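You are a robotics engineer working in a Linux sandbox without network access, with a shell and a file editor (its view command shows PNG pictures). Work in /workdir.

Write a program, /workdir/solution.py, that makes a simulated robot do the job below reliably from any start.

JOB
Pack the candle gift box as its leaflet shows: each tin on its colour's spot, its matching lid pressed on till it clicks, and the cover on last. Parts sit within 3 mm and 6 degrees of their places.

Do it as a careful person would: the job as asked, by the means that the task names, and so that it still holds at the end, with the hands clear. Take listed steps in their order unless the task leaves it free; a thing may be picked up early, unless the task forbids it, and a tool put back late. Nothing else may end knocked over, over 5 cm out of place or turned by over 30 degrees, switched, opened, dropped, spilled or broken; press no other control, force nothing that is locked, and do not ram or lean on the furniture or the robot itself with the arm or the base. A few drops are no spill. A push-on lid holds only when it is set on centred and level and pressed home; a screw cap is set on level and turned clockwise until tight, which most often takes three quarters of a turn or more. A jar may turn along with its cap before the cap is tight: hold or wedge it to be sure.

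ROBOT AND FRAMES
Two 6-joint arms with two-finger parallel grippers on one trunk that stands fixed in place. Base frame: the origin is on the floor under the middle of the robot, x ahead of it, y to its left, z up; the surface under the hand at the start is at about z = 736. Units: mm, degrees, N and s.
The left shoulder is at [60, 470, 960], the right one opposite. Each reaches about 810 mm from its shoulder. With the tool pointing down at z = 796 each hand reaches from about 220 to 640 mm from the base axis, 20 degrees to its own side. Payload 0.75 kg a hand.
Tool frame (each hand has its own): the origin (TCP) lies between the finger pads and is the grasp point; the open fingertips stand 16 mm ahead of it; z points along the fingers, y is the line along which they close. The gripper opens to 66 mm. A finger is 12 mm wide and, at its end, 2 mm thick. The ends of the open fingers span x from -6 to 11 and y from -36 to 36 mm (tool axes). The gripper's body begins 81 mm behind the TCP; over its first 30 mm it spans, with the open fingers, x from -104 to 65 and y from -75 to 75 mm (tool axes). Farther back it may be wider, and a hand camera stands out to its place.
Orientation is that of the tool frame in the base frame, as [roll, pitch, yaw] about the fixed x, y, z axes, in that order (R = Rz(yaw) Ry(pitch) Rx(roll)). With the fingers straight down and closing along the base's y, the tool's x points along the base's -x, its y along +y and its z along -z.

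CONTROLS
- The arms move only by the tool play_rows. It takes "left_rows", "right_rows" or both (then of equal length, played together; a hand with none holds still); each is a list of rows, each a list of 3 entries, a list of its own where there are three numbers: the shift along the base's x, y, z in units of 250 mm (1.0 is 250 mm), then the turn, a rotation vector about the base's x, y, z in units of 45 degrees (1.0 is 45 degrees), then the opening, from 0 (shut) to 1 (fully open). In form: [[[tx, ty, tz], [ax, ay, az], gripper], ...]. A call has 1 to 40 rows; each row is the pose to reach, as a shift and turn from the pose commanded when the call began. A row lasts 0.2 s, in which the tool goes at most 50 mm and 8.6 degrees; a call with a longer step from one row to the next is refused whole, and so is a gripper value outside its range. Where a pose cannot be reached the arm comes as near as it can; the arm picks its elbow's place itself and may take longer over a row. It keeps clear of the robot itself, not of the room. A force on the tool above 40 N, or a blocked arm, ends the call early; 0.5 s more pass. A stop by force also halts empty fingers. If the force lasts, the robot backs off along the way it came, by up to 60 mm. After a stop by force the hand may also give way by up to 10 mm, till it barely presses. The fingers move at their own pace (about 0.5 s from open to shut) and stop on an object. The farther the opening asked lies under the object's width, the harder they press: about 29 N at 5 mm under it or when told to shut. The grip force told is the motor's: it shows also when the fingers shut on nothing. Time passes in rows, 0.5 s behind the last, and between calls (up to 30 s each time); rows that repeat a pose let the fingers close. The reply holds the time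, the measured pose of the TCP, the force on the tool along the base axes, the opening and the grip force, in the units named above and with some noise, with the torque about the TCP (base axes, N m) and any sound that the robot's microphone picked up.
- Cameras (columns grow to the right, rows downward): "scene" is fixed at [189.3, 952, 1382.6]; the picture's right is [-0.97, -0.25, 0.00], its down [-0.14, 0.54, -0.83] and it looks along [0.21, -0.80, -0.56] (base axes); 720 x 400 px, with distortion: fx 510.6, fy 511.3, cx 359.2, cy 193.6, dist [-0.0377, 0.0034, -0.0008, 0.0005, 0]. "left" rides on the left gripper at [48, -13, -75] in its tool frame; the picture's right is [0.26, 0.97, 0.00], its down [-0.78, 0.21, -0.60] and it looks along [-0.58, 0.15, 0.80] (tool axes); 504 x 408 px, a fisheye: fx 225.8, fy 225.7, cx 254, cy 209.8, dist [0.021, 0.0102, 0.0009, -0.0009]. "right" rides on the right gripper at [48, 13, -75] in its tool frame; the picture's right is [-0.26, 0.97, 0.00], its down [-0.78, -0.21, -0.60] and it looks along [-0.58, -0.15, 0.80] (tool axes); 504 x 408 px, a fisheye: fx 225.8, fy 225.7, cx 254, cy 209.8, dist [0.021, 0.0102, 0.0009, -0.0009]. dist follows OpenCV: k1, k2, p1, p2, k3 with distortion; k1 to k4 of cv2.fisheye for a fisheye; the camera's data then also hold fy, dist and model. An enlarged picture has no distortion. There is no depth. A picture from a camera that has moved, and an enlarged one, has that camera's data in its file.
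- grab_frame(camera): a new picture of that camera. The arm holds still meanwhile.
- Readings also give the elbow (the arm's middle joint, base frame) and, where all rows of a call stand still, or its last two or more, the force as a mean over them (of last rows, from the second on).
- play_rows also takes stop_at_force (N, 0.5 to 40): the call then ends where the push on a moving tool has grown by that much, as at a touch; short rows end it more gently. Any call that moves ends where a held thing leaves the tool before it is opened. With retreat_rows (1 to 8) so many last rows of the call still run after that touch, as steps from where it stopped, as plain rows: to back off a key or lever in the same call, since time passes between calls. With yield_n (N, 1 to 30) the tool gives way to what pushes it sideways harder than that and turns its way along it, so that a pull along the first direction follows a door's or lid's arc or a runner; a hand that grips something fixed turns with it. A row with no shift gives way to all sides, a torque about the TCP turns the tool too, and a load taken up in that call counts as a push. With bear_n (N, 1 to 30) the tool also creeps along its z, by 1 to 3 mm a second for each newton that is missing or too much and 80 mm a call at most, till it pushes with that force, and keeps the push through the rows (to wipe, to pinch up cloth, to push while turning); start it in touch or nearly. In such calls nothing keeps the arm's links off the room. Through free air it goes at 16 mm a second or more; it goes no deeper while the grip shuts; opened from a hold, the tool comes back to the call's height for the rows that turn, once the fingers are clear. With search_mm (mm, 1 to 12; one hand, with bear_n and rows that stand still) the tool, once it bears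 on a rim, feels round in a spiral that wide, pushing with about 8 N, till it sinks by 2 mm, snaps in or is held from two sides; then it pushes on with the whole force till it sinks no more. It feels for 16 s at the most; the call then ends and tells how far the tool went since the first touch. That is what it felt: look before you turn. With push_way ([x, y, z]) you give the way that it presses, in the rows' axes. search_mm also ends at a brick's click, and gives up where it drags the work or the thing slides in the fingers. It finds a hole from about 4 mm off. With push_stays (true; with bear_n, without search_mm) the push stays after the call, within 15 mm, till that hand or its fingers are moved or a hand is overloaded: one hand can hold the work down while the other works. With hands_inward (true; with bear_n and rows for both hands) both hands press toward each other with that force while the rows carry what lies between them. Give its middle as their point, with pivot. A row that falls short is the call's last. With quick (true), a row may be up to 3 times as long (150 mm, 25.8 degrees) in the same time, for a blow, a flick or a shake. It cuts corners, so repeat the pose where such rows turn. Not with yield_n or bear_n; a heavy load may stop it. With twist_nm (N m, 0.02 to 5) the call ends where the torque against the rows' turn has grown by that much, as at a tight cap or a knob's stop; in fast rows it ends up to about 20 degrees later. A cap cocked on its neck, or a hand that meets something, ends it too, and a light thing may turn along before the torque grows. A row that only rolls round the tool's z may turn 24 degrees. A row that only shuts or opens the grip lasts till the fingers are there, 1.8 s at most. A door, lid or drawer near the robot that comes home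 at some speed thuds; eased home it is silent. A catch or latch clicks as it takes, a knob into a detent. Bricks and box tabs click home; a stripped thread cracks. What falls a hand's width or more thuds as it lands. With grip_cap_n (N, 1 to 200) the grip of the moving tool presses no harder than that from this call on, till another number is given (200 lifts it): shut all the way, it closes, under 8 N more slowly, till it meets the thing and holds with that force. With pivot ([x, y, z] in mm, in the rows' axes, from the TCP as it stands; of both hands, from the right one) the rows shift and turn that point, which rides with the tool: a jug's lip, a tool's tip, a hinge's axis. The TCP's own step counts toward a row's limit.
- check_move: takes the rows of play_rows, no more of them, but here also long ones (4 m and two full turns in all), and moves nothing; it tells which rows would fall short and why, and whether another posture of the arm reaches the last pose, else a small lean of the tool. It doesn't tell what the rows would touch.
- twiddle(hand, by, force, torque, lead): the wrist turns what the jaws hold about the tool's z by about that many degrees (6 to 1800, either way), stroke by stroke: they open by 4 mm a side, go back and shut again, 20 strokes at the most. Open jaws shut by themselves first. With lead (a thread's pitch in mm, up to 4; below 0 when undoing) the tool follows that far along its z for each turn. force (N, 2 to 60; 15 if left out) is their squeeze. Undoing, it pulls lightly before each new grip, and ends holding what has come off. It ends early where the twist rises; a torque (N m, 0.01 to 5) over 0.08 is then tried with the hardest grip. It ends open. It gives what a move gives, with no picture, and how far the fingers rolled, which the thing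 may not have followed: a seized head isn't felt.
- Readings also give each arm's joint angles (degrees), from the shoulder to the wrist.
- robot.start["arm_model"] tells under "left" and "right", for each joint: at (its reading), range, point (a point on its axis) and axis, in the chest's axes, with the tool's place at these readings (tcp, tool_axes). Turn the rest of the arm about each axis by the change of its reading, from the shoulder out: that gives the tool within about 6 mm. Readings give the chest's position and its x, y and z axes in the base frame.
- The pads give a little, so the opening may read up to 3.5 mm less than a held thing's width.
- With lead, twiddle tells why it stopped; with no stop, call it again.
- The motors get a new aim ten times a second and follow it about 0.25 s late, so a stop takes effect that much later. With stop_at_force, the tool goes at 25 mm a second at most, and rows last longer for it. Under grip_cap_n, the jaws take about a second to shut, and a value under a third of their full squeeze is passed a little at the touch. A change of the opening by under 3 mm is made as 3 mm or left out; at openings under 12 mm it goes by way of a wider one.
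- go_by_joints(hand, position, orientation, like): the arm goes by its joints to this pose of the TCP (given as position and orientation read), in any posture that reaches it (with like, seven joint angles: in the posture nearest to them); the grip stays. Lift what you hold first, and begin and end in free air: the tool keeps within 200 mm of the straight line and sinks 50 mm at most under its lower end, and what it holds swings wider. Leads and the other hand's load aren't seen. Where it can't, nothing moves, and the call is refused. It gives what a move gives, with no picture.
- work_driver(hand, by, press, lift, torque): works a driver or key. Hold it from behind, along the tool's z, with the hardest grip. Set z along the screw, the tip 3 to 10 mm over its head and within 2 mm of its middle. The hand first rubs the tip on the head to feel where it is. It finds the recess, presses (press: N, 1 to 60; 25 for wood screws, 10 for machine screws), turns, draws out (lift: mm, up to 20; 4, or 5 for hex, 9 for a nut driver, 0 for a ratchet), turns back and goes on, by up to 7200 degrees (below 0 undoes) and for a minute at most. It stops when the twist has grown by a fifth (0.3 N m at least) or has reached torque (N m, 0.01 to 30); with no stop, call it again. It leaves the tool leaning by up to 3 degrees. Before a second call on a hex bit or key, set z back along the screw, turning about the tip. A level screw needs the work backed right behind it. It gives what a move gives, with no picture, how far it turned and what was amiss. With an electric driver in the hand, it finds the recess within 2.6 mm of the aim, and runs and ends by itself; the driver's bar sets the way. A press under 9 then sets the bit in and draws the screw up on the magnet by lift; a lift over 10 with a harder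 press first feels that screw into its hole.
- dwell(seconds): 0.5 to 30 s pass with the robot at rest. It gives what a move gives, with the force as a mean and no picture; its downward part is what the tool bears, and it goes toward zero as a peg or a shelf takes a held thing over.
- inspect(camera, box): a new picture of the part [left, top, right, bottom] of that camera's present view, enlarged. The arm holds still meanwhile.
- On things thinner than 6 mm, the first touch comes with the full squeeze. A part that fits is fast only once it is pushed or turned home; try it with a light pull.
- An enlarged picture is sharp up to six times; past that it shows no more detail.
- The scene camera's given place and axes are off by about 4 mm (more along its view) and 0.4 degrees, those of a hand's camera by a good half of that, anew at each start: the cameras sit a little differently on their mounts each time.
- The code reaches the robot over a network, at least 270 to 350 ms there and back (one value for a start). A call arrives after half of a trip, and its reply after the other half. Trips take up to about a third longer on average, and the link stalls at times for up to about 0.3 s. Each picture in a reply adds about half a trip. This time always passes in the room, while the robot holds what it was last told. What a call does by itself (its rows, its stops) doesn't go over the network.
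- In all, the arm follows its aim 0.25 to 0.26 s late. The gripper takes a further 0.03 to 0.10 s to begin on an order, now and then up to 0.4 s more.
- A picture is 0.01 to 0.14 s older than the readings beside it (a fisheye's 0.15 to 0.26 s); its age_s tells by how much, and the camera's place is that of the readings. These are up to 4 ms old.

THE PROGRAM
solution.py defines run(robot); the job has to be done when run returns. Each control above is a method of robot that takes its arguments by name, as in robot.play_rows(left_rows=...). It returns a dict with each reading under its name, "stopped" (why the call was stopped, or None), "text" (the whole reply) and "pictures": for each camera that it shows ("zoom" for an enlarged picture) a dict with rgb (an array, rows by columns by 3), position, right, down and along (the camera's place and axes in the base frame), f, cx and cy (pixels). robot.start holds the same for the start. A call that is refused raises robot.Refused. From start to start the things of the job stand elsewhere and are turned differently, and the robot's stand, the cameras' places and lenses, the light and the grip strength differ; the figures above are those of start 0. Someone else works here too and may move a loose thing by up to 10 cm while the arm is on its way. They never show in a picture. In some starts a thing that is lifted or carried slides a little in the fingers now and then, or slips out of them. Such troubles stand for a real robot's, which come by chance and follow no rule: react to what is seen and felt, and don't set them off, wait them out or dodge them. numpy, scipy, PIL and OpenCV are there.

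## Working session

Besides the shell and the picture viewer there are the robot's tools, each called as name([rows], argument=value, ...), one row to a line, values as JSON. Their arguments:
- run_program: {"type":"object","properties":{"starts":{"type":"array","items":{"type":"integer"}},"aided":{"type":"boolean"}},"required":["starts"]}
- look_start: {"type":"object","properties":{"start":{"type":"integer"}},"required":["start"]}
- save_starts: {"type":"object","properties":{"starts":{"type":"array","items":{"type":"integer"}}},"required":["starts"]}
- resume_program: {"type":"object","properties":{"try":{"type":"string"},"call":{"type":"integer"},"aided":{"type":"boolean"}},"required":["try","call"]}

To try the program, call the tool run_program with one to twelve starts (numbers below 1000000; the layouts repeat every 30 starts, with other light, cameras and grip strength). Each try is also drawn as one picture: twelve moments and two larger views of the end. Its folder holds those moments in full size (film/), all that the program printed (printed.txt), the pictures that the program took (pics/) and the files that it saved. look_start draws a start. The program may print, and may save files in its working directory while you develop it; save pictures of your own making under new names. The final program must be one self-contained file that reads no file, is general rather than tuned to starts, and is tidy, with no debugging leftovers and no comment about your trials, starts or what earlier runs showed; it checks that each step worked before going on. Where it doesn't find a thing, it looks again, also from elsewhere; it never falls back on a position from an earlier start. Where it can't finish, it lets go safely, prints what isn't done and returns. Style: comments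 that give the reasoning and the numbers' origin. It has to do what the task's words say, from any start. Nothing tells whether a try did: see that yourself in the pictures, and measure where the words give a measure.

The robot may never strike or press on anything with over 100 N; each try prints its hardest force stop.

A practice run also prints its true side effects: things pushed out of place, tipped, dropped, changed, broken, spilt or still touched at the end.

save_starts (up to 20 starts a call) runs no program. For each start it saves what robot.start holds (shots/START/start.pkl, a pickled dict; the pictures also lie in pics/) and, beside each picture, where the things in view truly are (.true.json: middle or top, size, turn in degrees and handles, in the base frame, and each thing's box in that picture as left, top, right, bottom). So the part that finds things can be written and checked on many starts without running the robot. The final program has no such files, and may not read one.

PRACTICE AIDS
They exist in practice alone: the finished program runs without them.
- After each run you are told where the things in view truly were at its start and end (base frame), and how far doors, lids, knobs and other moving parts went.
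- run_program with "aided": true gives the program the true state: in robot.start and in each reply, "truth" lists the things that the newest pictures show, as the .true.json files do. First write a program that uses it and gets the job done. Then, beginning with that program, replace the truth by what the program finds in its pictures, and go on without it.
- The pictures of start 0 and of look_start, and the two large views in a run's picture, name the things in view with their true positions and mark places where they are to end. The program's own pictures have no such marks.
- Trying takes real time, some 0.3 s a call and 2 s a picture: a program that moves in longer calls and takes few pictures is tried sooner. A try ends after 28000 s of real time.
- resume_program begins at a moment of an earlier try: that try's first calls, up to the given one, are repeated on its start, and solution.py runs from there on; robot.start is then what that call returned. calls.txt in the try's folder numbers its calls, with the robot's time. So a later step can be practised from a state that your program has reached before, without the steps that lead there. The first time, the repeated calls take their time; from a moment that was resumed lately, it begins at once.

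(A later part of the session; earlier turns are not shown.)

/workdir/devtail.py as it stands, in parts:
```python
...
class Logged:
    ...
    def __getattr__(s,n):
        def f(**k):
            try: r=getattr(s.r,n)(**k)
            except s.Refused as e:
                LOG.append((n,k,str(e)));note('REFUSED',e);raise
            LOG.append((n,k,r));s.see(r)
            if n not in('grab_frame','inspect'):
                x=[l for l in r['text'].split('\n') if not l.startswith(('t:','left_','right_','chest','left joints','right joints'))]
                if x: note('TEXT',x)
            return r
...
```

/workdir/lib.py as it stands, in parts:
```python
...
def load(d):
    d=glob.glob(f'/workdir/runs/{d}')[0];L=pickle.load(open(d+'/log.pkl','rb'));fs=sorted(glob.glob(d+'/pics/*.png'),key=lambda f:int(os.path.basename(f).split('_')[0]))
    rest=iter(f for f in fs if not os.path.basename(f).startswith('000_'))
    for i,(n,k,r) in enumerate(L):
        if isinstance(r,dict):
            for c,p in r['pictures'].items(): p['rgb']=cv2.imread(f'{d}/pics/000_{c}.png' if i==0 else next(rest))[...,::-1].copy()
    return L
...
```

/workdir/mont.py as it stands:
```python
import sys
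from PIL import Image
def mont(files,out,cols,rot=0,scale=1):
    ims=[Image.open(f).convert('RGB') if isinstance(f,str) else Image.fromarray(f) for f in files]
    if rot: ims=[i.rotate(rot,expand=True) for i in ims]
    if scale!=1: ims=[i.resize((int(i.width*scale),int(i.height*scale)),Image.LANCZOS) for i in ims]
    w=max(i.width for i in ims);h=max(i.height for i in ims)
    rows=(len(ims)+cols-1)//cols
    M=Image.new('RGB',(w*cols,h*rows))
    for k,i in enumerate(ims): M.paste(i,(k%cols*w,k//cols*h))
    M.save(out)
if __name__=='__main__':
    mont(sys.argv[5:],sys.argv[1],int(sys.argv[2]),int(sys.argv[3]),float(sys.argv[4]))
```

run_program(starts=[0,1,2,4,8,9], aided=true)

```text
start 0: the program ran to its end; ended at 338 s after 162 calls; force stops 1, the hardest at 42 N; side effects: gs tin orange is still touched; picture: runs/010_start0/film.png
truly, at the start (base frame, mm): teal gift box middle [539.0, 181.0, 752.0], turned -95.0 degrees; long divider middle [421.0, 411.0, 755.0], turned -88.0 degrees; short divider middle [385.0, 410.0, 755.0], turned -88.0 degrees; short divider middle [349.0, 408.0, 755.0], turned -88.0 degrees; purple candle tin middle [611.0, -94.0, 756.0], turned -132.0 degrees; pink candle tin middle [437.0, -169.0, 756.0], turned -105.0 degrees; yellow candle tin middle [617.0, -186.0, 756.0], turned -102.0 degrees; green candle tin middle [514.0, -87.0, 756.0], turned -93.0 degrees; blue candle tin middle [572.0, -10.0, 756.0], turned -75.0 degrees; orange candle tin middle [523.0, -174.0, 756.0], turned -47.0 degrees; long matchbox middle [369.0, 190.0, 757.0], turned -94.0 degrees; teal box cover middle [564.0, 423.0, 764.0], turned -92.0 degrees; purple tin lid middle [356.0, -8.0, 743.0], turned -87.0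 degrees; pink tin lid middle [431.0, -72.0, 743.0], turned -94.0 degrees; yellow tin lid middle [359.0, -168.0, 743.0], turned -85.0 degrees; green tin lid middle [383.0, 85.0, 743.0], turned -95.0 degrees
truly, at the end (base frame, mm): teal gift box middle [539.0, 184.0, 752.0], turned -94.0 degrees; long divider middle [540.0, 197.0, 753.0], turned -94.0 degrees; short divider middle [537.0, 167.0, 753.0], turned -4.0 degrees; short divider middle [541.0, 227.0, 753.0], turned -4.0 degrees; yellow candle tin middle [617.0, -186.0, 756.0], turned -102.0 degrees; green candle tin middle [514.0, -87.0, 756.0], turned -93.0 degrees; blue candle tin middle [572.0, -10.0, 756.0], turned -75.0 degrees; orange candle tin middle [549.0, 71.0, 789.0], turned -75.0 degrees; long matchbox middle [369.0, 190.0, 757.0], turned -94.0 degrees; teal box cover middle [564.0, 423.0, 764.0], turned -92.0 degrees; purple tin lid middle [356.0, -8.0, 743.0], turned -87.0 degrees; pink tin lid middle [431.0, -72.0, 743.0], turned -94.0 degrees; yellow tin lid middle [359.0, -168.0, 743.0], turned -85.0 degrees; green tin lid middle [383.0, 85.0, 743.0], turned -95.0 degrees; blue tin lid middle [454.0, 22.0, 743.0], turned -94.0 degrees; orange tin lid middle [343.0, -94.0, 743.0], turned -89.0 degrees
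h>.Trouble: the right arm was stopped: stopped in row 7 (right hand): the force on the tool passed its limit at 42 N (the readings are from after the stop); the commanded pose is now the measured one

start 1: the program ran to its end; ended at 730 s after 380 calls; force stops 0; side effects: none; picture: runs/010_start1/film.png
truly, at the start (base frame, mm): teal gift box middle [499.0, 121.0, 753.0], turned -93.0 degrees; long divider middle [406.0, 379.0, 755.0], turned -98.0 degrees; short divider middle [370.0, 384.0, 755.0], turned -98.0 degrees; short divider middle [334.0, 389.0, 755.0], turned -98.0 degrees; purple candle tin middle [618.0, -133.0, 757.0], turned -146.0 degrees; pink candle tin middle [396.0, -206.0, 757.0], turned -116.0 degrees; yellow candle tin middle [616.0, -227.0, 757.0], turned -92.0 degrees; green candle tin middle [505.0, -126.0, 757.0], turned -81.0 degrees; blue candle tin middle [509.0, -44.0, 757.0], turned -63.0 degrees; orange candle tin middle [485.0, -218.0, 757.0], turned -51.0 degrees; long matchbox middle [383.0, 191.0, 757.0], turned -68.0 degrees; teal box cover middle [514.0, 376.0, 765.0], turned -92.0 degrees; purple tin lid middle [304.0, -20.0, 743.0], turned -100.0 degrees; pink tin lid middle [401.0, -112.0, 743.0], turned -90.0 degrees; yellow tin lid middle [305.0, -188.0, 743.0], turned -97.0 degrees; green tin lid middle [386.0, 69.0, 743.0], turned -101.0 degrees
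truly, at the end (base frame, mm): teal gift box middle [512.0, 113.0, 753.0], turned -95.0 degrees; long divider middle [513.0, 127.0, 753.0], turned -95.0 degrees; short divider middle [510.0, 97.0, 753.0], turned -5.0 degrees; short divider middle [521.0, 156.0, 769.0], turned -6.0 degrees; purple candle tin middle [618.0, -133.0, 757.0], turned -146.0 degrees; pink candle tin middle [342.0, -117.0, 762.0], turned -79.0 degrees; yellow candle tin middle [538.0, 64.0, 760.0], turned 6.0 degrees; green candle tin middle [489.0, 189.0, 760.0], turned -43.0 degrees; blue candle tin middle [485.0, 130.0, 760.0], turned -144.0 degrees; orange candle tin middle [477.0, 67.0, 760.0], turned 2.0 degrees; long matchbox middle [383.0, 191.0, 757.0], turned -68.0 degrees; teal box cover middle [501.0, 348.0, 765.0], turned -92.0 degrees; purple tin lid middle [304.0, -20.0, 743.0], turned -100.0 degrees; pink tin lid middle [416.0, -107.0, 743.0], turned -97.0 degrees; yellow tin lid middle [305.0, -188.0, 743.0], turned -97.0 degrees; green tin lid middle [386.0, 69.0, 743.0], turned -101.0 degrees
self.hand} arm was stopped: {reply['stopped']}")
<run_path>.Trouble: the right arm was stopped: stopped in row 8 (right hand): the held thing left the tool; the commanded pose is now the measured one

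start 2: the program ran to its end; ended at 300 s after 150 calls; force stops 1, the hardest at 40 N; side effects: none; picture: runs/010_start2/film.png
truly, at the start (base frame, mm): teal gift box middle [459.0, 147.0, 752.0], turned -94.0 degrees; long divider middle [371.0, 426.0, 755.0], turned -90.0 degrees; short divider middle [335.0, 426.0, 755.0], turned -90.0 degrees; short divider middle [299.0, 426.0, 755.0], turned -90.0 degrees; purple candle tin middle [552.0, -107.0, 757.0], turned -132.0 degrees; pink candle tin middle [378.0, -186.0, 757.0], turned -118.0 degrees; yellow candle tin middle [648.0, -174.0, 757.0], turned -73.0 degrees; green candle tin middle [468.0, -105.0, 757.0], turned -81.0 degrees; blue candle tin middle [489.0, -20.0, 757.0], turned -52.0 degrees; orange candle tin middle [472.0, -192.0, 757.0], turned -39.0 degrees; long matchbox middle [335.0, 194.0, 757.0], turned -98.0 degrees; teal box cover middle [484.0, 402.0, 764.0], turned -86.0 degrees; purple tin lid middle [295.0, -10.0, 743.0], turned -89.0 degrees; pink tin lid middle [372.0, -88.0, 743.0], turned -89.0 degrees; yellow tin lid middle [289.0, -187.0, 743.0], turned -94.0 degrees; green tin lid middle [284.0, 91.0, 743.0], turned -100.0 degrees
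truly, at the end (base frame, mm): teal gift box middle [458.0, 149.0, 752.0], turned -94.0 degrees; long divider middle [459.0, 162.0, 753.0], turned -94.0 degrees; short divider middle [458.0, 131.0, 753.0], turned -4.0 degrees; short divider middle [461.0, 192.0, 753.0], turned -4.0 degrees; purple candle tin middle [552.0, -107.0, 757.0], turned -132.0 degrees; pink candle tin middle [378.0, -186.0, 757.0], turned -118.0 degrees; yellow candle tin middle [648.0, -174.0, 757.0], turned -73.0 degrees; green candle tin middle [468.0, -105.0, 757.0], turned -81.0 degrees; blue candle tin middle [485.0, -18.0, 757.0], turned -53.0 degrees; orange candle tin middle [425.0, 104.0, 760.0], turned -44.0 degrees; long matchbox middle [335.0, 194.0, 757.0], turned -98.0 degrees; teal box cover middle [484.0, 402.0, 764.0], turned -86.0 degrees; purple tin lid middle [295.0, -10.0, 743.0], turned -89.0 degrees; pink tin lid middle [372.0, -88.0, 743.0], turned -89.0 degrees; yellow tin lid middle [289.0, -187.0, 743.0], turned -94.0 degrees; green tin lid middle [284.0, 91.0, 743.0], turned -100.0 degrees
 {self.hand} arm was stopped: {reply['stopped']}")
<run_path>.Trouble: the left arm was stopped: stopped in row 7 (left hand): the held thing left the tool; the commanded pose is now the measured one

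start 4: the program ran to its end; ended at 217 s after 99 calls; force stops 1, the hardest at 45 N; side effects: gs tin orange is still touched; picture: runs/010_start4/film.png
truly, at the start (base frame, mm): teal gift box middle [442.0, 198.0, 757.0], turned -102.0 degrees; long divider middle [331.0, 451.0, 759.0], turned -87.0 degrees; short divider middle [295.0, 449.0, 759.0], turned -87.0 degrees; short divider middle [259.0, 447.0, 759.0], turned -87.0 degrees; purple candle tin middle [567.0, -62.0, 761.0], turned -128.0 degrees; pink candle tin middle [402.0, -152.0, 761.0], turned -111.0 degrees; yellow candle tin middle [596.0, -144.0, 761.0], turned -88.0 degrees; green candle tin middle [483.0, -65.0, 761.0], turned -77.0 degrees; blue candle tin middle [504.0, 24.0, 761.0], turned -57.0 degrees; orange candle tin middle [517.0, -153.0, 761.0], turned -39.0 degrees; long matchbox middle [310.0, 264.0, 761.0], turned -100.0 degrees; teal box cover middle [478.0, 448.0, 769.0], turned -90.0 degrees; purple tin lid middle [301.0, 19.0, 747.0], turned -106.0 degrees; pink tin lid middle [396.0, -64.0, 747.0], turned -93.0 degrees; yellow tin lid middle [303.0, -145.0, 747.0], turned -81.0 degrees; green tin lid middle [291.0, 109.0, 747.0], turned -100.0 degrees
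truly, at the end (base frame, mm): teal gift box middle [443.0, 197.0, 757.0], turned -102.0 degrees; long divider middle [446.0, 211.0, 757.0], turned -102.0 degrees; short divider middle [440.0, 181.0, 757.0], turned 168.0 degrees; short divider middle [257.0, 447.0, 759.0], turned -86.0 degrees; purple candle tin middle [567.0, -62.0, 761.0], turned -128.0 degrees; pink candle tin middle [402.0, -152.0, 761.0], turned -111.0 degrees; yellow candle tin middle [596.0, -144.0, 761.0], turned -88.0 degrees; green candle tin middle [483.0, -65.0, 761.0], turned -77.0 degrees; blue candle tin middle [504.0, 24.0, 761.0], turned -56.0 degrees; orange candle tin middle [505.0, 24.0, 803.0], turned -23.0 degrees; long matchbox middle [310.0, 264.0, 761.0], turned -100.0 degrees; teal box cover middle [478.0, 448.0, 769.0], turned -90.0 degrees; purple tin lid middle [301.0, 19.0, 747.0], turned -106.0 degrees; pink tin lid middle [396.0, -64.0, 747.0], turned -93.0 degrees; yellow tin lid middle [303.0, -145.0, 747.0], turned -81.0 degrees; green tin lid middle [291.0, 109.0, 747.0], turned -100.0 degrees
h>.Trouble: the right arm was stopped: stopped in row 5 (right hand): the force on the tool passed its limit at 45 N (the readings are from after the stop); the commanded pose is now the measured one

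start 8: the program ran to its end; ended at 903 s after 493 calls; force stops 0; side effects: none; picture: runs/010_start8/film.png
truly, at the start (base frame, mm): teal gift box middle [440.0, 207.0, 753.0], turned -84.0 degrees; long divider middle [351.0, 430.0, 756.0], turned -93.0 degrees; short divider middle [315.0, 432.0, 756.0], turned -93.0 degrees; short divider middle [279.0, 434.0, 756.0], turned -93.0 degrees; purple candle tin middle [591.0, -32.0, 758.0], turned -128.0 degrees; pink candle tin middle [412.0, -134.0, 758.0], turned -108.0 degrees; yellow candle tin middle [605.0, -129.0, 758.0], turned -96.0 degrees; green candle tin middle [488.0, -43.0, 758.0], turned -74.0 degrees; blue candle tin middle [482.0, 46.0, 758.0], turned -46.0 degrees; orange candle tin middle [496.0, -127.0, 758.0], turned -40.0 degrees; long matchbox middle [330.0, 220.0, 758.0], turned -81.0 degrees; teal box cover middle [460.0, 470.0, 765.0], turned -85.0 degrees; purple tin lid middle [315.0, 38.0, 744.0], turned -81.0 degrees; pink tin lid middle [399.0, -52.0, 744.0], turned -80.0 degrees; yellow tin lid middle [324.0, -132.0, 744.0], turned -91.0 degrees; green tin lid middle [322.0, 112.0, 744.0], turned -89.0 degrees
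truly, at the end (base frame, mm): teal gift box middle [424.0, 210.0, 753.0], turned -84.0 degrees; teal box cover middle [424.0, 209.0, 781.0], turned -84.0 degrees; red tip plug middle [331.0, -371.0, 748.0], turned -85.0 degrees; mould tube middle [324.0, -292.0, 772.0], turned -85.0 degrees; brass wing nut middle [327.0, -510.0, 748.0], turned -73.0 degrees; gift box leaflet middle [664.0, 245.0, 870.0], turned -84.0 degrees; red tip plug middle [408.0, -364.0, 748.0], turned -85.0 degrees; mould tube middle [402.0, -286.0, 772.0], turned -85.0 degrees; divider rack middle [311.0, 433.0, 743.0], turned -93.0 degrees; mould stand middle [423.0, -572.0, 794.0], turned -85.0 degrees; red tip plug middle [486.0, -358.0, 748.0], turned -85.0 degrees; mould tube middle [479.0, -279.0, 772.0], turned -85.0 degrees; red tip plug middle [564.0, -351.0, 748.0], turned -85.0 degrees; pouring plate middle [548.0, -561.0, 753.0], turned -85.0 degrees; mould tube middle [557.0, -272.0, 772.0], turned -85.0 degrees; plate rest middle [548.0, -561.0, 743.0], turned -85.0 degrees

start 9: the program ran to its end; ended at 315 s after 158 calls; force stops 0; side effects: none; picture: runs/010_start9/film.png
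truly, at the start (base frame, mm): teal gift box middle [455.0, 134.0, 761.0], turned -89.0 degrees; long divider middle [429.0, 380.0, 763.0], turned -89.0 degrees; short divider middle [393.0, 380.0, 763.0], turned -89.0 degrees; short divider middle [357.0, 379.0, 763.0], turned -89.0 degrees; purple candle tin middle [575.0, -120.0, 765.0], turned -133.0 degrees; pink candle tin middle [400.0, -189.0, 765.0], turned -110.0 degrees; yellow candle tin middle [599.0, -210.0, 765.0], turned -110.0 degrees; green candle tin middle [480.0, -110.0, 765.0], turned -90.0 degrees; blue candle tin middle [505.0, -31.0, 765.0], turned -62.0 degrees; orange candle tin middle [508.0, -205.0, 765.0], turned -49.0 degrees; long matchbox middle [356.0, 193.0, 765.0], turned -84.0 degrees; teal box cover middle [531.0, 397.0, 773.0], turned -93.0 degrees; purple tin lid middle [324.0, -27.0, 751.0], turned -80.0 degrees; pink tin lid middle [396.0, -99.0, 751.0], turned -90.0 degrees; yellow tin lid middle [292.0, -185.0, 751.0], turned -98.0 degrees; green tin lid middle [305.0, 83.0, 751.0], turned -96.0 degrees
truly, at the end (base frame, mm): teal gift box middle [455.0, 134.0, 761.0], turned -88.0 degrees; long divider middle [455.0, 147.0, 761.0], turned -88.0 degrees; short divider middle [457.0, 117.0, 761.0], turned 2.0 degrees; short divider middle [453.0, 178.0, 761.0], turned 2.0 degrees; purple candle tin middle [575.0, -120.0, 765.0], turned -133.0 degrees; yellow candle tin middle [599.0, -210.0, 765.0], turned -110.0 degrees; green candle tin middle [489.0, -95.0, 765.0], turned -89.0 degrees; blue candle tin middle [425.0, 147.0, 768.0], turned -44.0 degrees; orange candle tin middle [427.0, 87.0, 768.0], turned -20.0 degrees; long matchbox middle [356.0, 193.0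, 765.0], turned -84.0 degrees; teal box cover middle [531.0, 397.0, 773.0], turned -93.0 degrees; purple tin lid middle [324.0, -27.0, 751.0], turned -80.0 degrees; pink tin lid middle [396.0, -99.0, 751.0], turned -90.0 degrees; yellow tin lid middle [292.0, -185.0, 751.0], turned -98.0 degrees; green tin lid middle [305.0, 83.0, 751.0], turned -96.0 degrees; blue tin lid middle [419.0, -20.0, 751.0], turned -91.0 degrees
self.hand} arm was stopped: {reply['stopped']}")
<run_path>.Trouble: the right arm was stopped: stopped in row 5 (right hand): the held thing left the tool; the commanded pose is now the measured one
```

```bash
cd /workdir; grep "TROUBLE\|BLOCKED\|TEXT\|REFIT\|BAD" runs/010_start*/notes.txt | cut -c10-170 | sed 's/.notes.txt//' | head -90
```

```text
start0:[3 10s] REFIT [('leaflet', (161, 0.22), (157, 0.64))]
start0:[20 57s] REFIT [('leaflet', (174, 0.27), (175, 0.65))]
start0:[34 90s] REFIT [('rack', (153, 0.08), (152, 0.94))]
start0:[63 145s] REFIT [('first short divider', (45, 0.24), (51, 0.54))]
start0:[65 152s] REFIT [('first short divider', (44, 0.13), (44, 0.88))]
start0:[75 172s] BLOCKED
start0:[85 191s] BLOCKED
start0:[136 288s] REFIT [('green tin', (25, 0.48), (20, 0.8))]
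start0:[147 310s] BLOCKED
start0:[156 328s] BLOCKED
start0:[160 337s] TEXT ['stops so far: 1, the hardest at 42 N', 'stopped in row 7 (right hand): the force on the tool passed its limit at 42 N (the rea
start0:[160 337s] TROUBLE the right arm was stopped: stopped in row 7 (right hand): the force on the tool passed its limit at 42 N (the readings are fr
start1:[20 54s] REFIT [('leaflet', (188, 0.21), (187, 0.59))]
start1:[28 77s] REFIT [('cover', (280, 0.0), (310, 0.96))]
start1:[46 111s] BLOCKED
start1:[55 127s] BLOCKED
start1:[66 146s] BLOCKED
start1:[112 230s] REFIT [('rack', (265, 0.08), (264, 0.78)), ('second short divider', (53, 0.16), (38, 0.39))]
start1:[119 247s] BLOCKED
start1:[128 265s] BLOCKED
start1:[138 283s] BLOCKED
start1:[147 299s] BLOCKED
start1:[157 318s] BLOCKED
start1:[167 336s] BLOCKED
start1:[177 355s] BLOCKED
start1:[183 364s] BLOCKED
start1:[200 396s] REFIT [('second short divider', (39, 0.20), (27, 0.40))]
start1:[208 411s] REFIT [('second short divider', (45, 0.11), (34, 0.38))]
start1:[208 411s] BLOCKED
start1:[215 423s] BLOCKED
start1:[221 432s] REFIT [('second short divider', (45, 0.2), (53, 0.62))]
start1:[221 432s] BLOCKED
start1:[229 447s] BLOCKED
start1:[234 454s] BLOCKED
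start1:[240 462s] BLOCKED
start1:[245 470s] BLOCKED
start1:[251 478s] BLOCKED
start1:[270 521s] REFIT [('second short divider', (154, 0.16), (159, 0.83))]
start1:[378 729s] TEXT ['stopped in row 8 (right hand): the held thing left the tool; the commanded pose is now the measured one']
start1:[378 729s] TROUBLE the right arm was stopped: stopped in row 8 (right hand): the held thing left the tool; the commanded pose is now the measure
start1:[380 729s] REFIT [('orange lid', (30, 0.03), (20, 1.0)), ('pink lid', (69, 0.02), (69, 0.88))]
start2:[68 148s] BLOCKED
start2:[111 227s] TEXT ['stops so far: 1, the hardest at 40 N', 'stopped in row 1 (right hand): the force on the tool passed its limit at 40 N (the rea
start2:[111 227s] TROUBLE the right arm was stopped: stopped in row 1 (right hand): the force on the tool passed its limit at 40 N (the readings are fr
start2:[112 229s] TEXT ['stops so far: 1, the hardest at 40 N']
start2:[114 231s] TEXT ['stops so far: 1, the hardest at 40 N']
start2:[116 234s] TEXT ['stops so far: 1, the hardest at 40 N']
start2:[117 237s] TEXT ['stops so far: 1, the hardest at 40 N']
start2:[118 239s] TEXT ['stops so far: 1, the hardest at 40 N']
start2:[119 241s] TEXT ['stops so far: 1, the hardest at 40 N']
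start2:[120 243s] TEXT ['stops so far: 1, the hardest at 40 N']
start2:[122 248s] TEXT ['stops so far: 1, the hardest at 40 N']
start2:[124 250s] TEXT ['stops so far: 1, the hardest at 40 N']
start2:[126 254s] TEXT ['stops so far: 1, the hardest at 40 N']
start2:[127 255s] TEXT ['stops so far: 1, the hardest at 40 N']
start2:[128 257s] TEXT ['stops so far: 1, the hardest at 40 N']
start2:[129 258s] TEXT ['stops so far: 1, the hardest at 40 N']
start2:[131 260s] TEXT ['stops so far: 1, the hardest at 40 N']
start2:[132 263s] TEXT ['stops so far: 1, the hardest at 40 N']
start2:[133 264s] TEXT ['stops so far: 1, the hardest at 40 N']
start2:[135 270s] TEXT ['stops so far: 1, the hardest at 40 N']
start2:[136 275s] TEXT ['stops so far: 1, the hardest at 40 N']
start2:[138 278s] TEXT ['stops so far: 1, the hardest at 40 N']
start2:[140 281s] TEXT ['stops so far: 1, the hardest at 40 N']
start2:[141 283s] TEXT ['stops so far: 1, the hardest at 40 N']
start2:[142 286s] TEXT ['stops so far: 1, the hardest at 40 N']
start2:[143 287s] TEXT ['stops so far: 1, the hardest at 40 N']
start2:[144 290s] TEXT ['stops so far: 1, the hardest at 40 N']
start2:[145 292s] TEXT ['stops so far: 1, the hardest at 40 N']
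start2:[146 294s] TEXT ['stops so far: 1, the hardest at 40 N']
start2:[147 296s] TEXT ['stops so far: 1, the hardest at 40 N']
start2:[148 298s] TEXT ['stops so far: 1, the hardest at 40 N', 'stopped in row 7 (left hand): the held thing left the tool; the commanded pose is now 
start2:[148 298s] TROUBLE the left arm was stopped: stopped in row 7 (left hand): the held thing left the tool; the commanded pose is now the measured 
start2:[149 298s] REFIT [('blue tin', (89, 0.38), (93, 0.77))]
start4:[30 80s] REFIT [('green tin', (25, 0.36), (19, 0.57))]
start4:[61 141s] REFIT [('rack', (224, 0.08), (207, 0.77))]
start4:[76 170s] TROUBLE no arm can bring the second short divider to its place
start4:[76 170s] TROUBLE no arm can bring the second short divider to its place
start4:[76 170s] TROUBLE no arm can bring the second short divider to its place
start4:[97 215s] TEXT ['stops so far: 1, the hardest at 45 N', 'stopped in row 5 (right hand): the force on the tool passed its limit at 45 N (the read
start4:[97 215s] TROUBLE the right arm was stopped: stopped in row 5 (right hand): the force on the tool passed its limit at 45 N (the readings are fro
start4:[99 215s] REFIT [('orange tin', (112, 0.32), (111, 0.82))]
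start8:[207 389s] REFIT [('first short divider', (77, 0.27), (76, 0.53))]
start8:[227 424s] REFIT [('blue tin', (69, 0.36), (64, 0.59))]
start8:[285 524s] REFIT [('orange tin', (33, 0.24), (34, 0.58))]
start8:[290 533s] REFIT [('orange tin', (41, 0.02), (41, 0.53))]
start8:[295 542s] TEXT ['heard: snap']
start8:[322 585s] REFIT [('second short divider', (60, 0.0), (53, 0.50))]
start8:[323 589s] TEXT ['heard: snap']
start8:[332 604s] REFIT [('box', (199, 0.19), (187, 0.67)), ('matchbox', (28, 0.5), (27, 1.0))]
```

```bash
cd /workdir && sed -i "s/'left joints','right joints'/'left joints','right joints','stops so far'/" devtail.py; sed -n '/MOVE orange lid/,$p' runs/010_start8/notes.txt | grep -v "look\|settle\|FOUND" | grep -A1 "PUSH\|MOVE\|placed\|TEXT\|gripped" | grep -v '^--' | cut -c1-170 | head -64
```

```text
[273 504s] MOVE orange lid [0.4, inf] left 10.00 0.12
[279 516s] gripped orange lid 52.20 33.20 [-0.54 0.31 -0.25 0.12 0.23 -0.2 ]
[281 518s] held (76, 1.0) [-0.45 0.04 0.12 -0.08 -0.22 0.01] tilt 0.19 52.20
[291 536s] PUSH 10 [-0.7 0.6 8.5]
[292 536s]  in hand (67, 0.83) (43, 0.48) [ 0.05 0.05 -0.01 -0.03 0.35 0.01] off [ 0.12 -0.24 3.39 0.48 -2.16 0.24] 51.50 [-0.7 0.6 8.5]
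[293 539s] PUSH 17 [-0.3 -0.3 16.5]
[294 539s]  in hand (69, 0.88) (46, 0.47) [-0.08 -0.11 -0.46 1.07 0.65 -0.19] off [ 0.11 -0.03 2.4 0.65 -1.01 0.43] 51.50 [-0.3 -0.3 16.5]
[295 542s] TEXT ['heard: snap']
[295 542s] PUSH 24 [ 1.4 -1.3 20.4]
[296 542s]  in hand (62, 0.83) (31, 0.45) [-0.07 -0.24 -0.79 1.58 0.48 -0.29] off [-0.86 0.62 2.1 0.03 0.98 0.71] 51.70 [ 1.4 -1.3 20.4]
[297 544s] PUSH 31 [ 3.7 -3.5 23.5]
[298 544s]  in hand (40, 0.35) (102, 0.0) [-0.61 -0.5 1.01 0.09 -1. -0.07] off [-3.22 2.96 -7.13 -0.05 1.22 0.9 ] 51.50 [ 3.7 -3.5 23.5]
[302 551s] placed orange lid (60, 0.86) [-1.48 0.78 -0.31 -0.63 1.66 0.9 ]
[302 551s] MOVE blue lid [0.2, inf] left 0.00 0.06
[308 563s] gripped blue lid 52.20 33.70 [-0.59 0.2 1.34 0.22 0.17 0.13]
[310 565s] held (74, 0.94) [-0.12 0. -0.11 0.05 -0.33 -0. ] tilt 0.76 52.20
[319 582s] PUSH 10 [-1. 1.3 8.5]
[320 582s]  in hand (67, 0.65) (32, 0.43) [-0.14 0.03 -0. -0.12 -0.76 -0. ] off [-0.13 -0.4 1.14 -0.49 -0.53 0.23] 52.20 [-1. 1.3 8.5]
[321 585s] PUSH 17 [-0.1 1.2 13.6]
[322 585s] REFIT [('second short divider', (60, 0.0), (53, 0.50))]
[323 589s] TEXT ['heard: snap']
[323 589s] PUSH 24 [ 2.5 -2.7 20.7]
[324 589s]  in hand (56, 0.66) (21, 0.71) [ 0.06 -0.05 -0.22 0.12 0.05 0.01] off [-0.7 0.15 -0.19 -1.17 -0.77 0.21] 51.50 [ 2.5 -2.7 20.7]
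[325 592s] PUSH 31 [ 1.7 -0.5 26.9]
[326 592s]  in hand (55, 0.67) (23, 0.47) [ 0.14 0.02 -1.85 -0.19 -0.09 -0.01] off [-0.85 0.16 -0.42 -1.16 -1.02 0.22] 51.50 [ 1.7 -0.5 26.9]
[330 599s] placed blue lid (48, 0.06) [-0.82 3.61 -4.62 -1.29 -1.05 0.31]
[330 599s] MOVE green lid [0.4, inf] left 0.00 0.08
[332 604s] REFIT [('box', (199, 0.19), (187, 0.67)), ('matchbox', (28, 0.5), (27, 1.0))]
[337 614s] gripped green lid 51.50 33.00 [-1.61 0.1 1.22 -0.23 -0.19 0.01]
[339 616s] held (69, 0.88) [-0.57 -0.09 -0.06 0.33 -0.33 0. ] tilt 0.72 51.50
[348 635s] PUSH 10 [-1. 0.4 11.8]
[349 635s] REFIT [('green tin', (26, 0.03), (4, 1.0)), ('pink tin', (73, 0.42), (68, 0.67)), ('purple tin', (34, 0.14), (40, 0.75))]
[350 638s] PUSH 17 [ 0.2 0.4 13.4]
[351 638s]  in hand (65, 0.70) (7, 1.0) [ 0.01 -0.03 -0.06 0.04 -0.01 -0.01] off [-1.32 6.94 6.67 8.34 -0.43 0.44] 51.50 [ 0.2 0.4 13.4]
[352 640s] PUSH 24 [ 2.2 -0.4 13.6]
[353 640s]  in hand (55, 0.4) (32, 0.37) [ 0.92 -0.42 0.28 0.14 -1.77 -0.01] off [-4.91 11.42 2.72 9.85 -4.78 0.83] 51.30 [ 2.2 -0.4 13.6]
[354 644s] TEXT ['heard: snap']
[354 644s] PUSH 31 [ 1.4 -0.9 25.1]
[355 644s]  in hand (52, 0.48) (40, 0.25) [-0.29 0.1 -0.58 -0.25 -1.4 0.04] off [-5.02 11.87 2.16 7.84 -5.97 0.83] 51.30 [ 1.4 -0.9 25.1]
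[359 651s] placed green lid (56, 0.46) [-9.23 -2.14 2.77 7.44 5.75 0.27]
[359 651s] MOVE yellow lid [2.4, inf] left 27.00 0.16
[366 666s] gripped yellow lid 52.00 33.40 [-1.08 0.25 -0.72 0.09 0.18 -0.23]
[368 668s] held (79, 0.97) [-0.63 0.07 0.28 -0. -0.3 0. ] tilt 0.49 52.00
[377 687s] PUSH 10 [-0.1 -1.2 10.6]
[378 687s]  in hand (56, 0.94) (37, 0.64) [ 0.16 -0.07 0.03 0.16 1.5 -0.08] off [ 0.14 -0.89 0.22 0.3 0.38 -0.26] 52.00 [-0.1 -1.2 10.6]
[379 690s] TEXT ['heard: snap']
[379 690s] PUSH 17 [ 0.5 0.1 15.5]
[380 690s]  in hand (64, 0.90) (39, 0.53) [-0.19 -0.06 -0.57 0.02 0.13 -0.01] off [ 0.17 -0.49 -0.66 0.38 0.42 -0.21] 52.00 [ 0.5 0.1 15.5]
[381 692s] PUSH 24 [ 1.2 -0.7 18.9]
[382 692s]  in hand (34, 0.05) (81, 0.06) [ 0.51 -0.02 -0.09 -0.32 -0.51 0.17] off [ 0.39 1.52 -5.41 0.62 -0.2 -0.1 ] 51.50 [ 1.2 -0.7 18.9]
[383 695s] PUSH 31 [ 2.8 -2.2 25.5]
[384 695s]  in hand (28, 0.35) (76, 0.0) [ 0.67 -0.05 1.14 -0.43 -1.92 0.22] off [ 0.07 2.38 -10.79 -0.52 -1.25 0.04] 51.50 [ 2.8 -2.2 25.5]
[388 707s] placed yellow lid (26, 0.73) [ -1.08 0.93 -11.42 0.19 -0.87 0.51]
[388 707s] MOVE pink lid [1.4, inf] left 20.00 0.12
[394 720s] gripped pink lid 51.80 33.40 [ 0.63 1.51 0.77 0.25 -0. 0.14]
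[396 722s] held (80, 0.9) [-0.68 -0. 0.22 -0.01 -0.22 0. ] tilt 0.23 51.80
[407 746s] PUSH 10 [ 1.1 -0.9 10.3]
[408 746s]  in hand (73, 0.76) (31, 0.0) [-0.34 0.03 0.01 -0.22 -0.3 0.08] off [ 0.72 -0.6 1.62 -0.41 -0.92 0.12] 51.80 [ 1.1 -0.9 10.3]
[409 749s] PUSH 17 [ 0.5 0.2 16.2]
[410 749s]  in hand (62, 0.75) (35, 0.02) [-0.52 0.08 -0.38 -0.54 -0.2 0.19] off [ 0.38 -0.73 1.34 -0.37 -1.21 0.32] 51.70 [ 0.5 0.2 16.2]
[411 752s] PUSH 24 [ 1.2 -0.1 22.7]
[412 752s]  in hand (78, 0.66) (23, 0.0) [-0.15 -0.03 -0.38 0.2 -0.27 -0.07] off [-0.06 -0.25 1.2 -0.66 -1.01 0.22] 51.70 [ 1.2 -0.1 22.7]
[413 755s] TEXT ['heard: snap']
[413 755s] PUSH 31 [ 3.7 -1.4 25.2]
```

```bash
cd /workdir && for s in 1 2 9; do tail -45 runs/010_start$s/notes.txt | grep "gripped\|held (" | tail -2; done; sed -n '/MOVE orange tin/,/TROUBLE/p' runs/010_start4/notes.txt | cut -c1-160; grep -B12 "^\[111.*TEXT" runs/010_start2/notes.txt | cut -c1-170; sed -n '/MOVE orange tin/,/TROUBLE/p' runs/010_start0/notes.txt | grep -v look | cut -c1-160 | tail -32 | head -20; python - <<'EOF'
import pickle,cv2
from mont import mont
ims=[]
for s,k in((1,380),(2,149),(9,158),(4,99),(0,162),(8,296)):
    O=pickle.load(open(f'runs/010_start{s}/ov.pkl','rb'));ims.append(cv2.imdecode(O[k],1)[...,::-1].copy())
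mont(ims,'tmp/v.png',3,scale=.55)
EOF
```

```text
[375 723s] gripped pink tin 46.60 32.90 [ 0.12 -1.12 0.06 -0.05 0.05 0.19]
[377 725s] held (101, 0.82) [ 0.08 -0.02 -0.52 -0.09 0.38 0.02] tilt 1.14 46.60
[147 296s] gripped blue tin 46.60 28.80 [ 0.01 0.56 -1.42 0.3 -0.14 -0.06]
[153 308s] gripped green tin 46.60 30.20 [-0.72 -0.09 1.37 0.03 0.06 -0.16]
[155 310s] held (106, 0.83) [-0.01 -0.02 -0.61 -0.07 0.38 0.03] tilt 1.49 46.60
[76 170s] MOVE orange tin [inf, 8.4] right 42.00 0.18
[76 170s] relay 2.48 [490. 20.] 0.39
[79 179s]  look right 0.3s jump [ 0.3 -0.1 0.9 -0. -0.1 0.1] err [-2.6 8.9] spread 2.1 dz 0.3 missed [] unknown ['blue tin', 'yellow tin']
[81 182s]  look right 0.3s jump [-0. 0.5 0.5 -0. -0. -0. ] err [-2.7 8.9] spread 2.0 dz 0.4 missed [] unknown ['blue tin', 'yellow tin']
[81 182s]  settle 0 [-2.46 -0.08 -1.04 0.02 0.18 -0.01]
[82 185s]  settle 1 [-1.02 2.25 0.98 0.03 0.35 -0.07]
[83 187s]  settle 2 [ 0.96 -0.04 0.91 0.29 -0.21 0.06]
[84 189s]  settle 0 [-0.52 0.32 -0.51 -0.08 -0.09 -0.02]
[85 191s] gripped orange tin 46.70 33.20 [-0.93 0.45 -0.4 -0.04 0.18 -0.13]
[87 193s]  look right 0.3s jump [-0.3 0.3 0.5 -0.1 0.1 -0. ] err [-2.7 8.6] spread 1.9 dz 0.4 missed [] unknown ['blue tin', 'yellow tin']
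[87 193s] held (104, 0.87) [ 0.23 -0.33 -0.23 0.38 0.25 -0.19] tilt 1.25 46.70
[89 197s]  look right 0.5s jump [-0. 0.3 0.6 -0.1 0. 0.1] err [-3.3 8.4] spread 1.8 dz 0.4 missed [] unknown ['blue tin', 'yellow tin']
[89 197s]  in hand (110, 0.84) None [ 1.29 0.02 -0.9 -0.03 2.62 0.04] off [ 4.81 3.92 41.62 -0.29 0.41 0.24] 46.70 [-6.2 -6.9 12.8]
[91 201s]  look right 0.5s jump [-0.3 0.1 0.7 0. -0. 0. ] err [-4.3 8.5] spread 2.7 dz 0.5 missed [] unknown ['blue tin', 'yellow tin']
[91 201s]  in hand (109, 0.82) None [ 2.07 -0.09 -1.74 0.23 3.99 -0.11] off [12.69 8.97 41.9 -0.02 -0.12 0.04] 46.70 [-1. -1.5 20.4]
[91 201s]  settle 0 [ -9.83 -11.94 -39.9 -0.01 0.12 -0.04]
[92 204s]  settle 1 [ -9.94 -11.33 -38.23 -3.55 2.76 -0.09]
[93 206s]  settle 2 [ -9.8 -11.21 -38.17 -3.27 3.04 0.21]
[94 209s]  settle 3 [ -9.94 -11.21 -38.02 -3.46 3. -0.2 ]
[95 211s]  settle 4 [ -9.95 -11.11 -38.02 -3.42 3.06 -0.34]
[97 215s] TEXT ['stops so far: 1, the hardest at 45 N', 'stopped in row 5 (right hand): the force on the tool passed its limit at 45 N (the readings are from af
[97 215s] TROUBLE the right arm was stopped: stopped in row 5 (right hand): the force on the tool passed its limit at 45 N (the readings are from after the stop
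[97 202s]  down 20.40 short -0.69 [ 0.9 -0.5 0.7]
[98 203s]  down 10.40 short -0.12 [1.1 0.2 1.6]
[99 205s]  down 0.00 short 0.85 [-1.6 1.1 3.8]
[100 205s]  look left 0.2s jump [-0.1 -0.4 -0.5 0. 0.1 -0.1] err [ 1.9 -3.4] spread 1.0 dz 0.6 missed []
[100 205s]  in hand (39, 0.76) (534, 0.83) [-0.22 0.05 0.04 0.04 0. -0.09] off [ 0.58 -0.43 0.28 -0.12 0.12 0.01] 1.40 [-1.6 1.1 3.8]
[104 211s]  look left 0.2s jump [-0.1 -0.1 0. 0. -0. -0.1] err [ 1.9 -3.4] spread 1.0 dz 0.6 missed []
[104 211s] placed second short divider (73, 0.63) [ 0.19 0.77 -0.9 -0.02 0.36 -0.17]
[104 211s] MOVE orange tin [inf, 2.6] right 34.00 0.21
[107 220s]  look right 0.2s jump [-0.6 -0.6 0. 0.1 0. -0.2] err [ 1.8 -3.4] spread 0.9 dz 0.2 missed []
[109 223s]  look right 0.2s jump [ 0.1 0.9 -0.5 0.1 -0. 0. ] err [ 2. -3.6] spread 0.9 dz 0.4 missed []
[109 223s]  settle 0 [-0.67 -0.44 0.33 -0.29 0.14 -0.14]
[110 225s]  settle 0 [ 0.55 0.51 2.19 0.05 -0.3 -0.08]
[111 227s] TEXT ['stops so far: 1, the hardest at 40 N', 'stopped in row 1 (right hand): the force on the tool passed its limit at 40 N (the readings are from after the s
[127 268s] MOVE orange tin [inf, inf] left False 0.16
[127 268s] relay 10.21 [530. 70.] 0.51
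[132 281s]  settle 0 [-0.81 -0.34 0.55 0.04 0.16 0.27]
[133 284s]  settle 0 [ 0.17 -0.57 0.8 -0.07 0.01 -0.19]
[134 285s] gripped orange tin 46.70 29.00 [-1. -1.09 0.58 -0.31 0.3 0.02]
[136 288s] REFIT [('green tin', (25, 0.48), (20, 0.8))]
[136 288s] held (113, 0.90) [-0.42 0.31 -0.57 -0.18 0.28 0.16] tilt 0.72 46.70
[138 292s]  in hand (121, 0.74) None [ 0.25 0.09 -0.73 -0.2 0.77 0.18] off [ 1.16 0.7 33.13 0.02 0.26 -0.41] 46.70 [-5.9 -6.9 7.1]
[140 295s]  in hand (124, 0.66) None [ 1.22 -0.19 -1.7 0.17 2.92 -0.21] off [ 3.32 8.57 33.16 -0.1 -0.23 -0.3 ] 46.70 [-3. -4.5 13. ]
[140 295s]  settle 0 [ -7.02 -5.94 -31.16 0.2 0.15 0.3 ]
[141 298s]  settle 1 [ -9.33 -8.27 -30.22 -2.35 2.37 -0.24]
[142 301s]  settle 2 [ -9.63 -7.5 -30.02 -2.94 2.08 0.36]
[143 303s]  settle 3 [ -9.5 -7.52 -30.02 -2.83 2.06 0.32]
[144 305s]  settle 4 [ -9.61 -7.87 -29.96 -2.65 2.26 0.43]
[146 310s]  down 0.00 short 31.76 [ 3.8 2.6 27.9]
[147 310s]  in hand (125, 0.66) None [ 1.61 -0.26 -2.44 0.3 4.43 -0.37] off [ 4.86 15.48 32.79 -0.33 -0.74 0.08] 46.70 [ 3.8 2.6 27.9]
[147 310s] BLOCKED
[149 314s]  in hand (128, 0.71) None [ 0.36 0.22 -0.39 -0.09 0.44 0.12] off [ 2.91 11.22 33.16 2.18 -0. -0.54] 46.70 [ 5.1 6.4 10.5]
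[149 314s]  settle 0 [ -7.18 -6.74 -30.95 -1.89 1.09 0.54]
[150 317s]  settle 1 [ -8.12 -8.31 -30.1 -2.16 1.94 -0.13]
```

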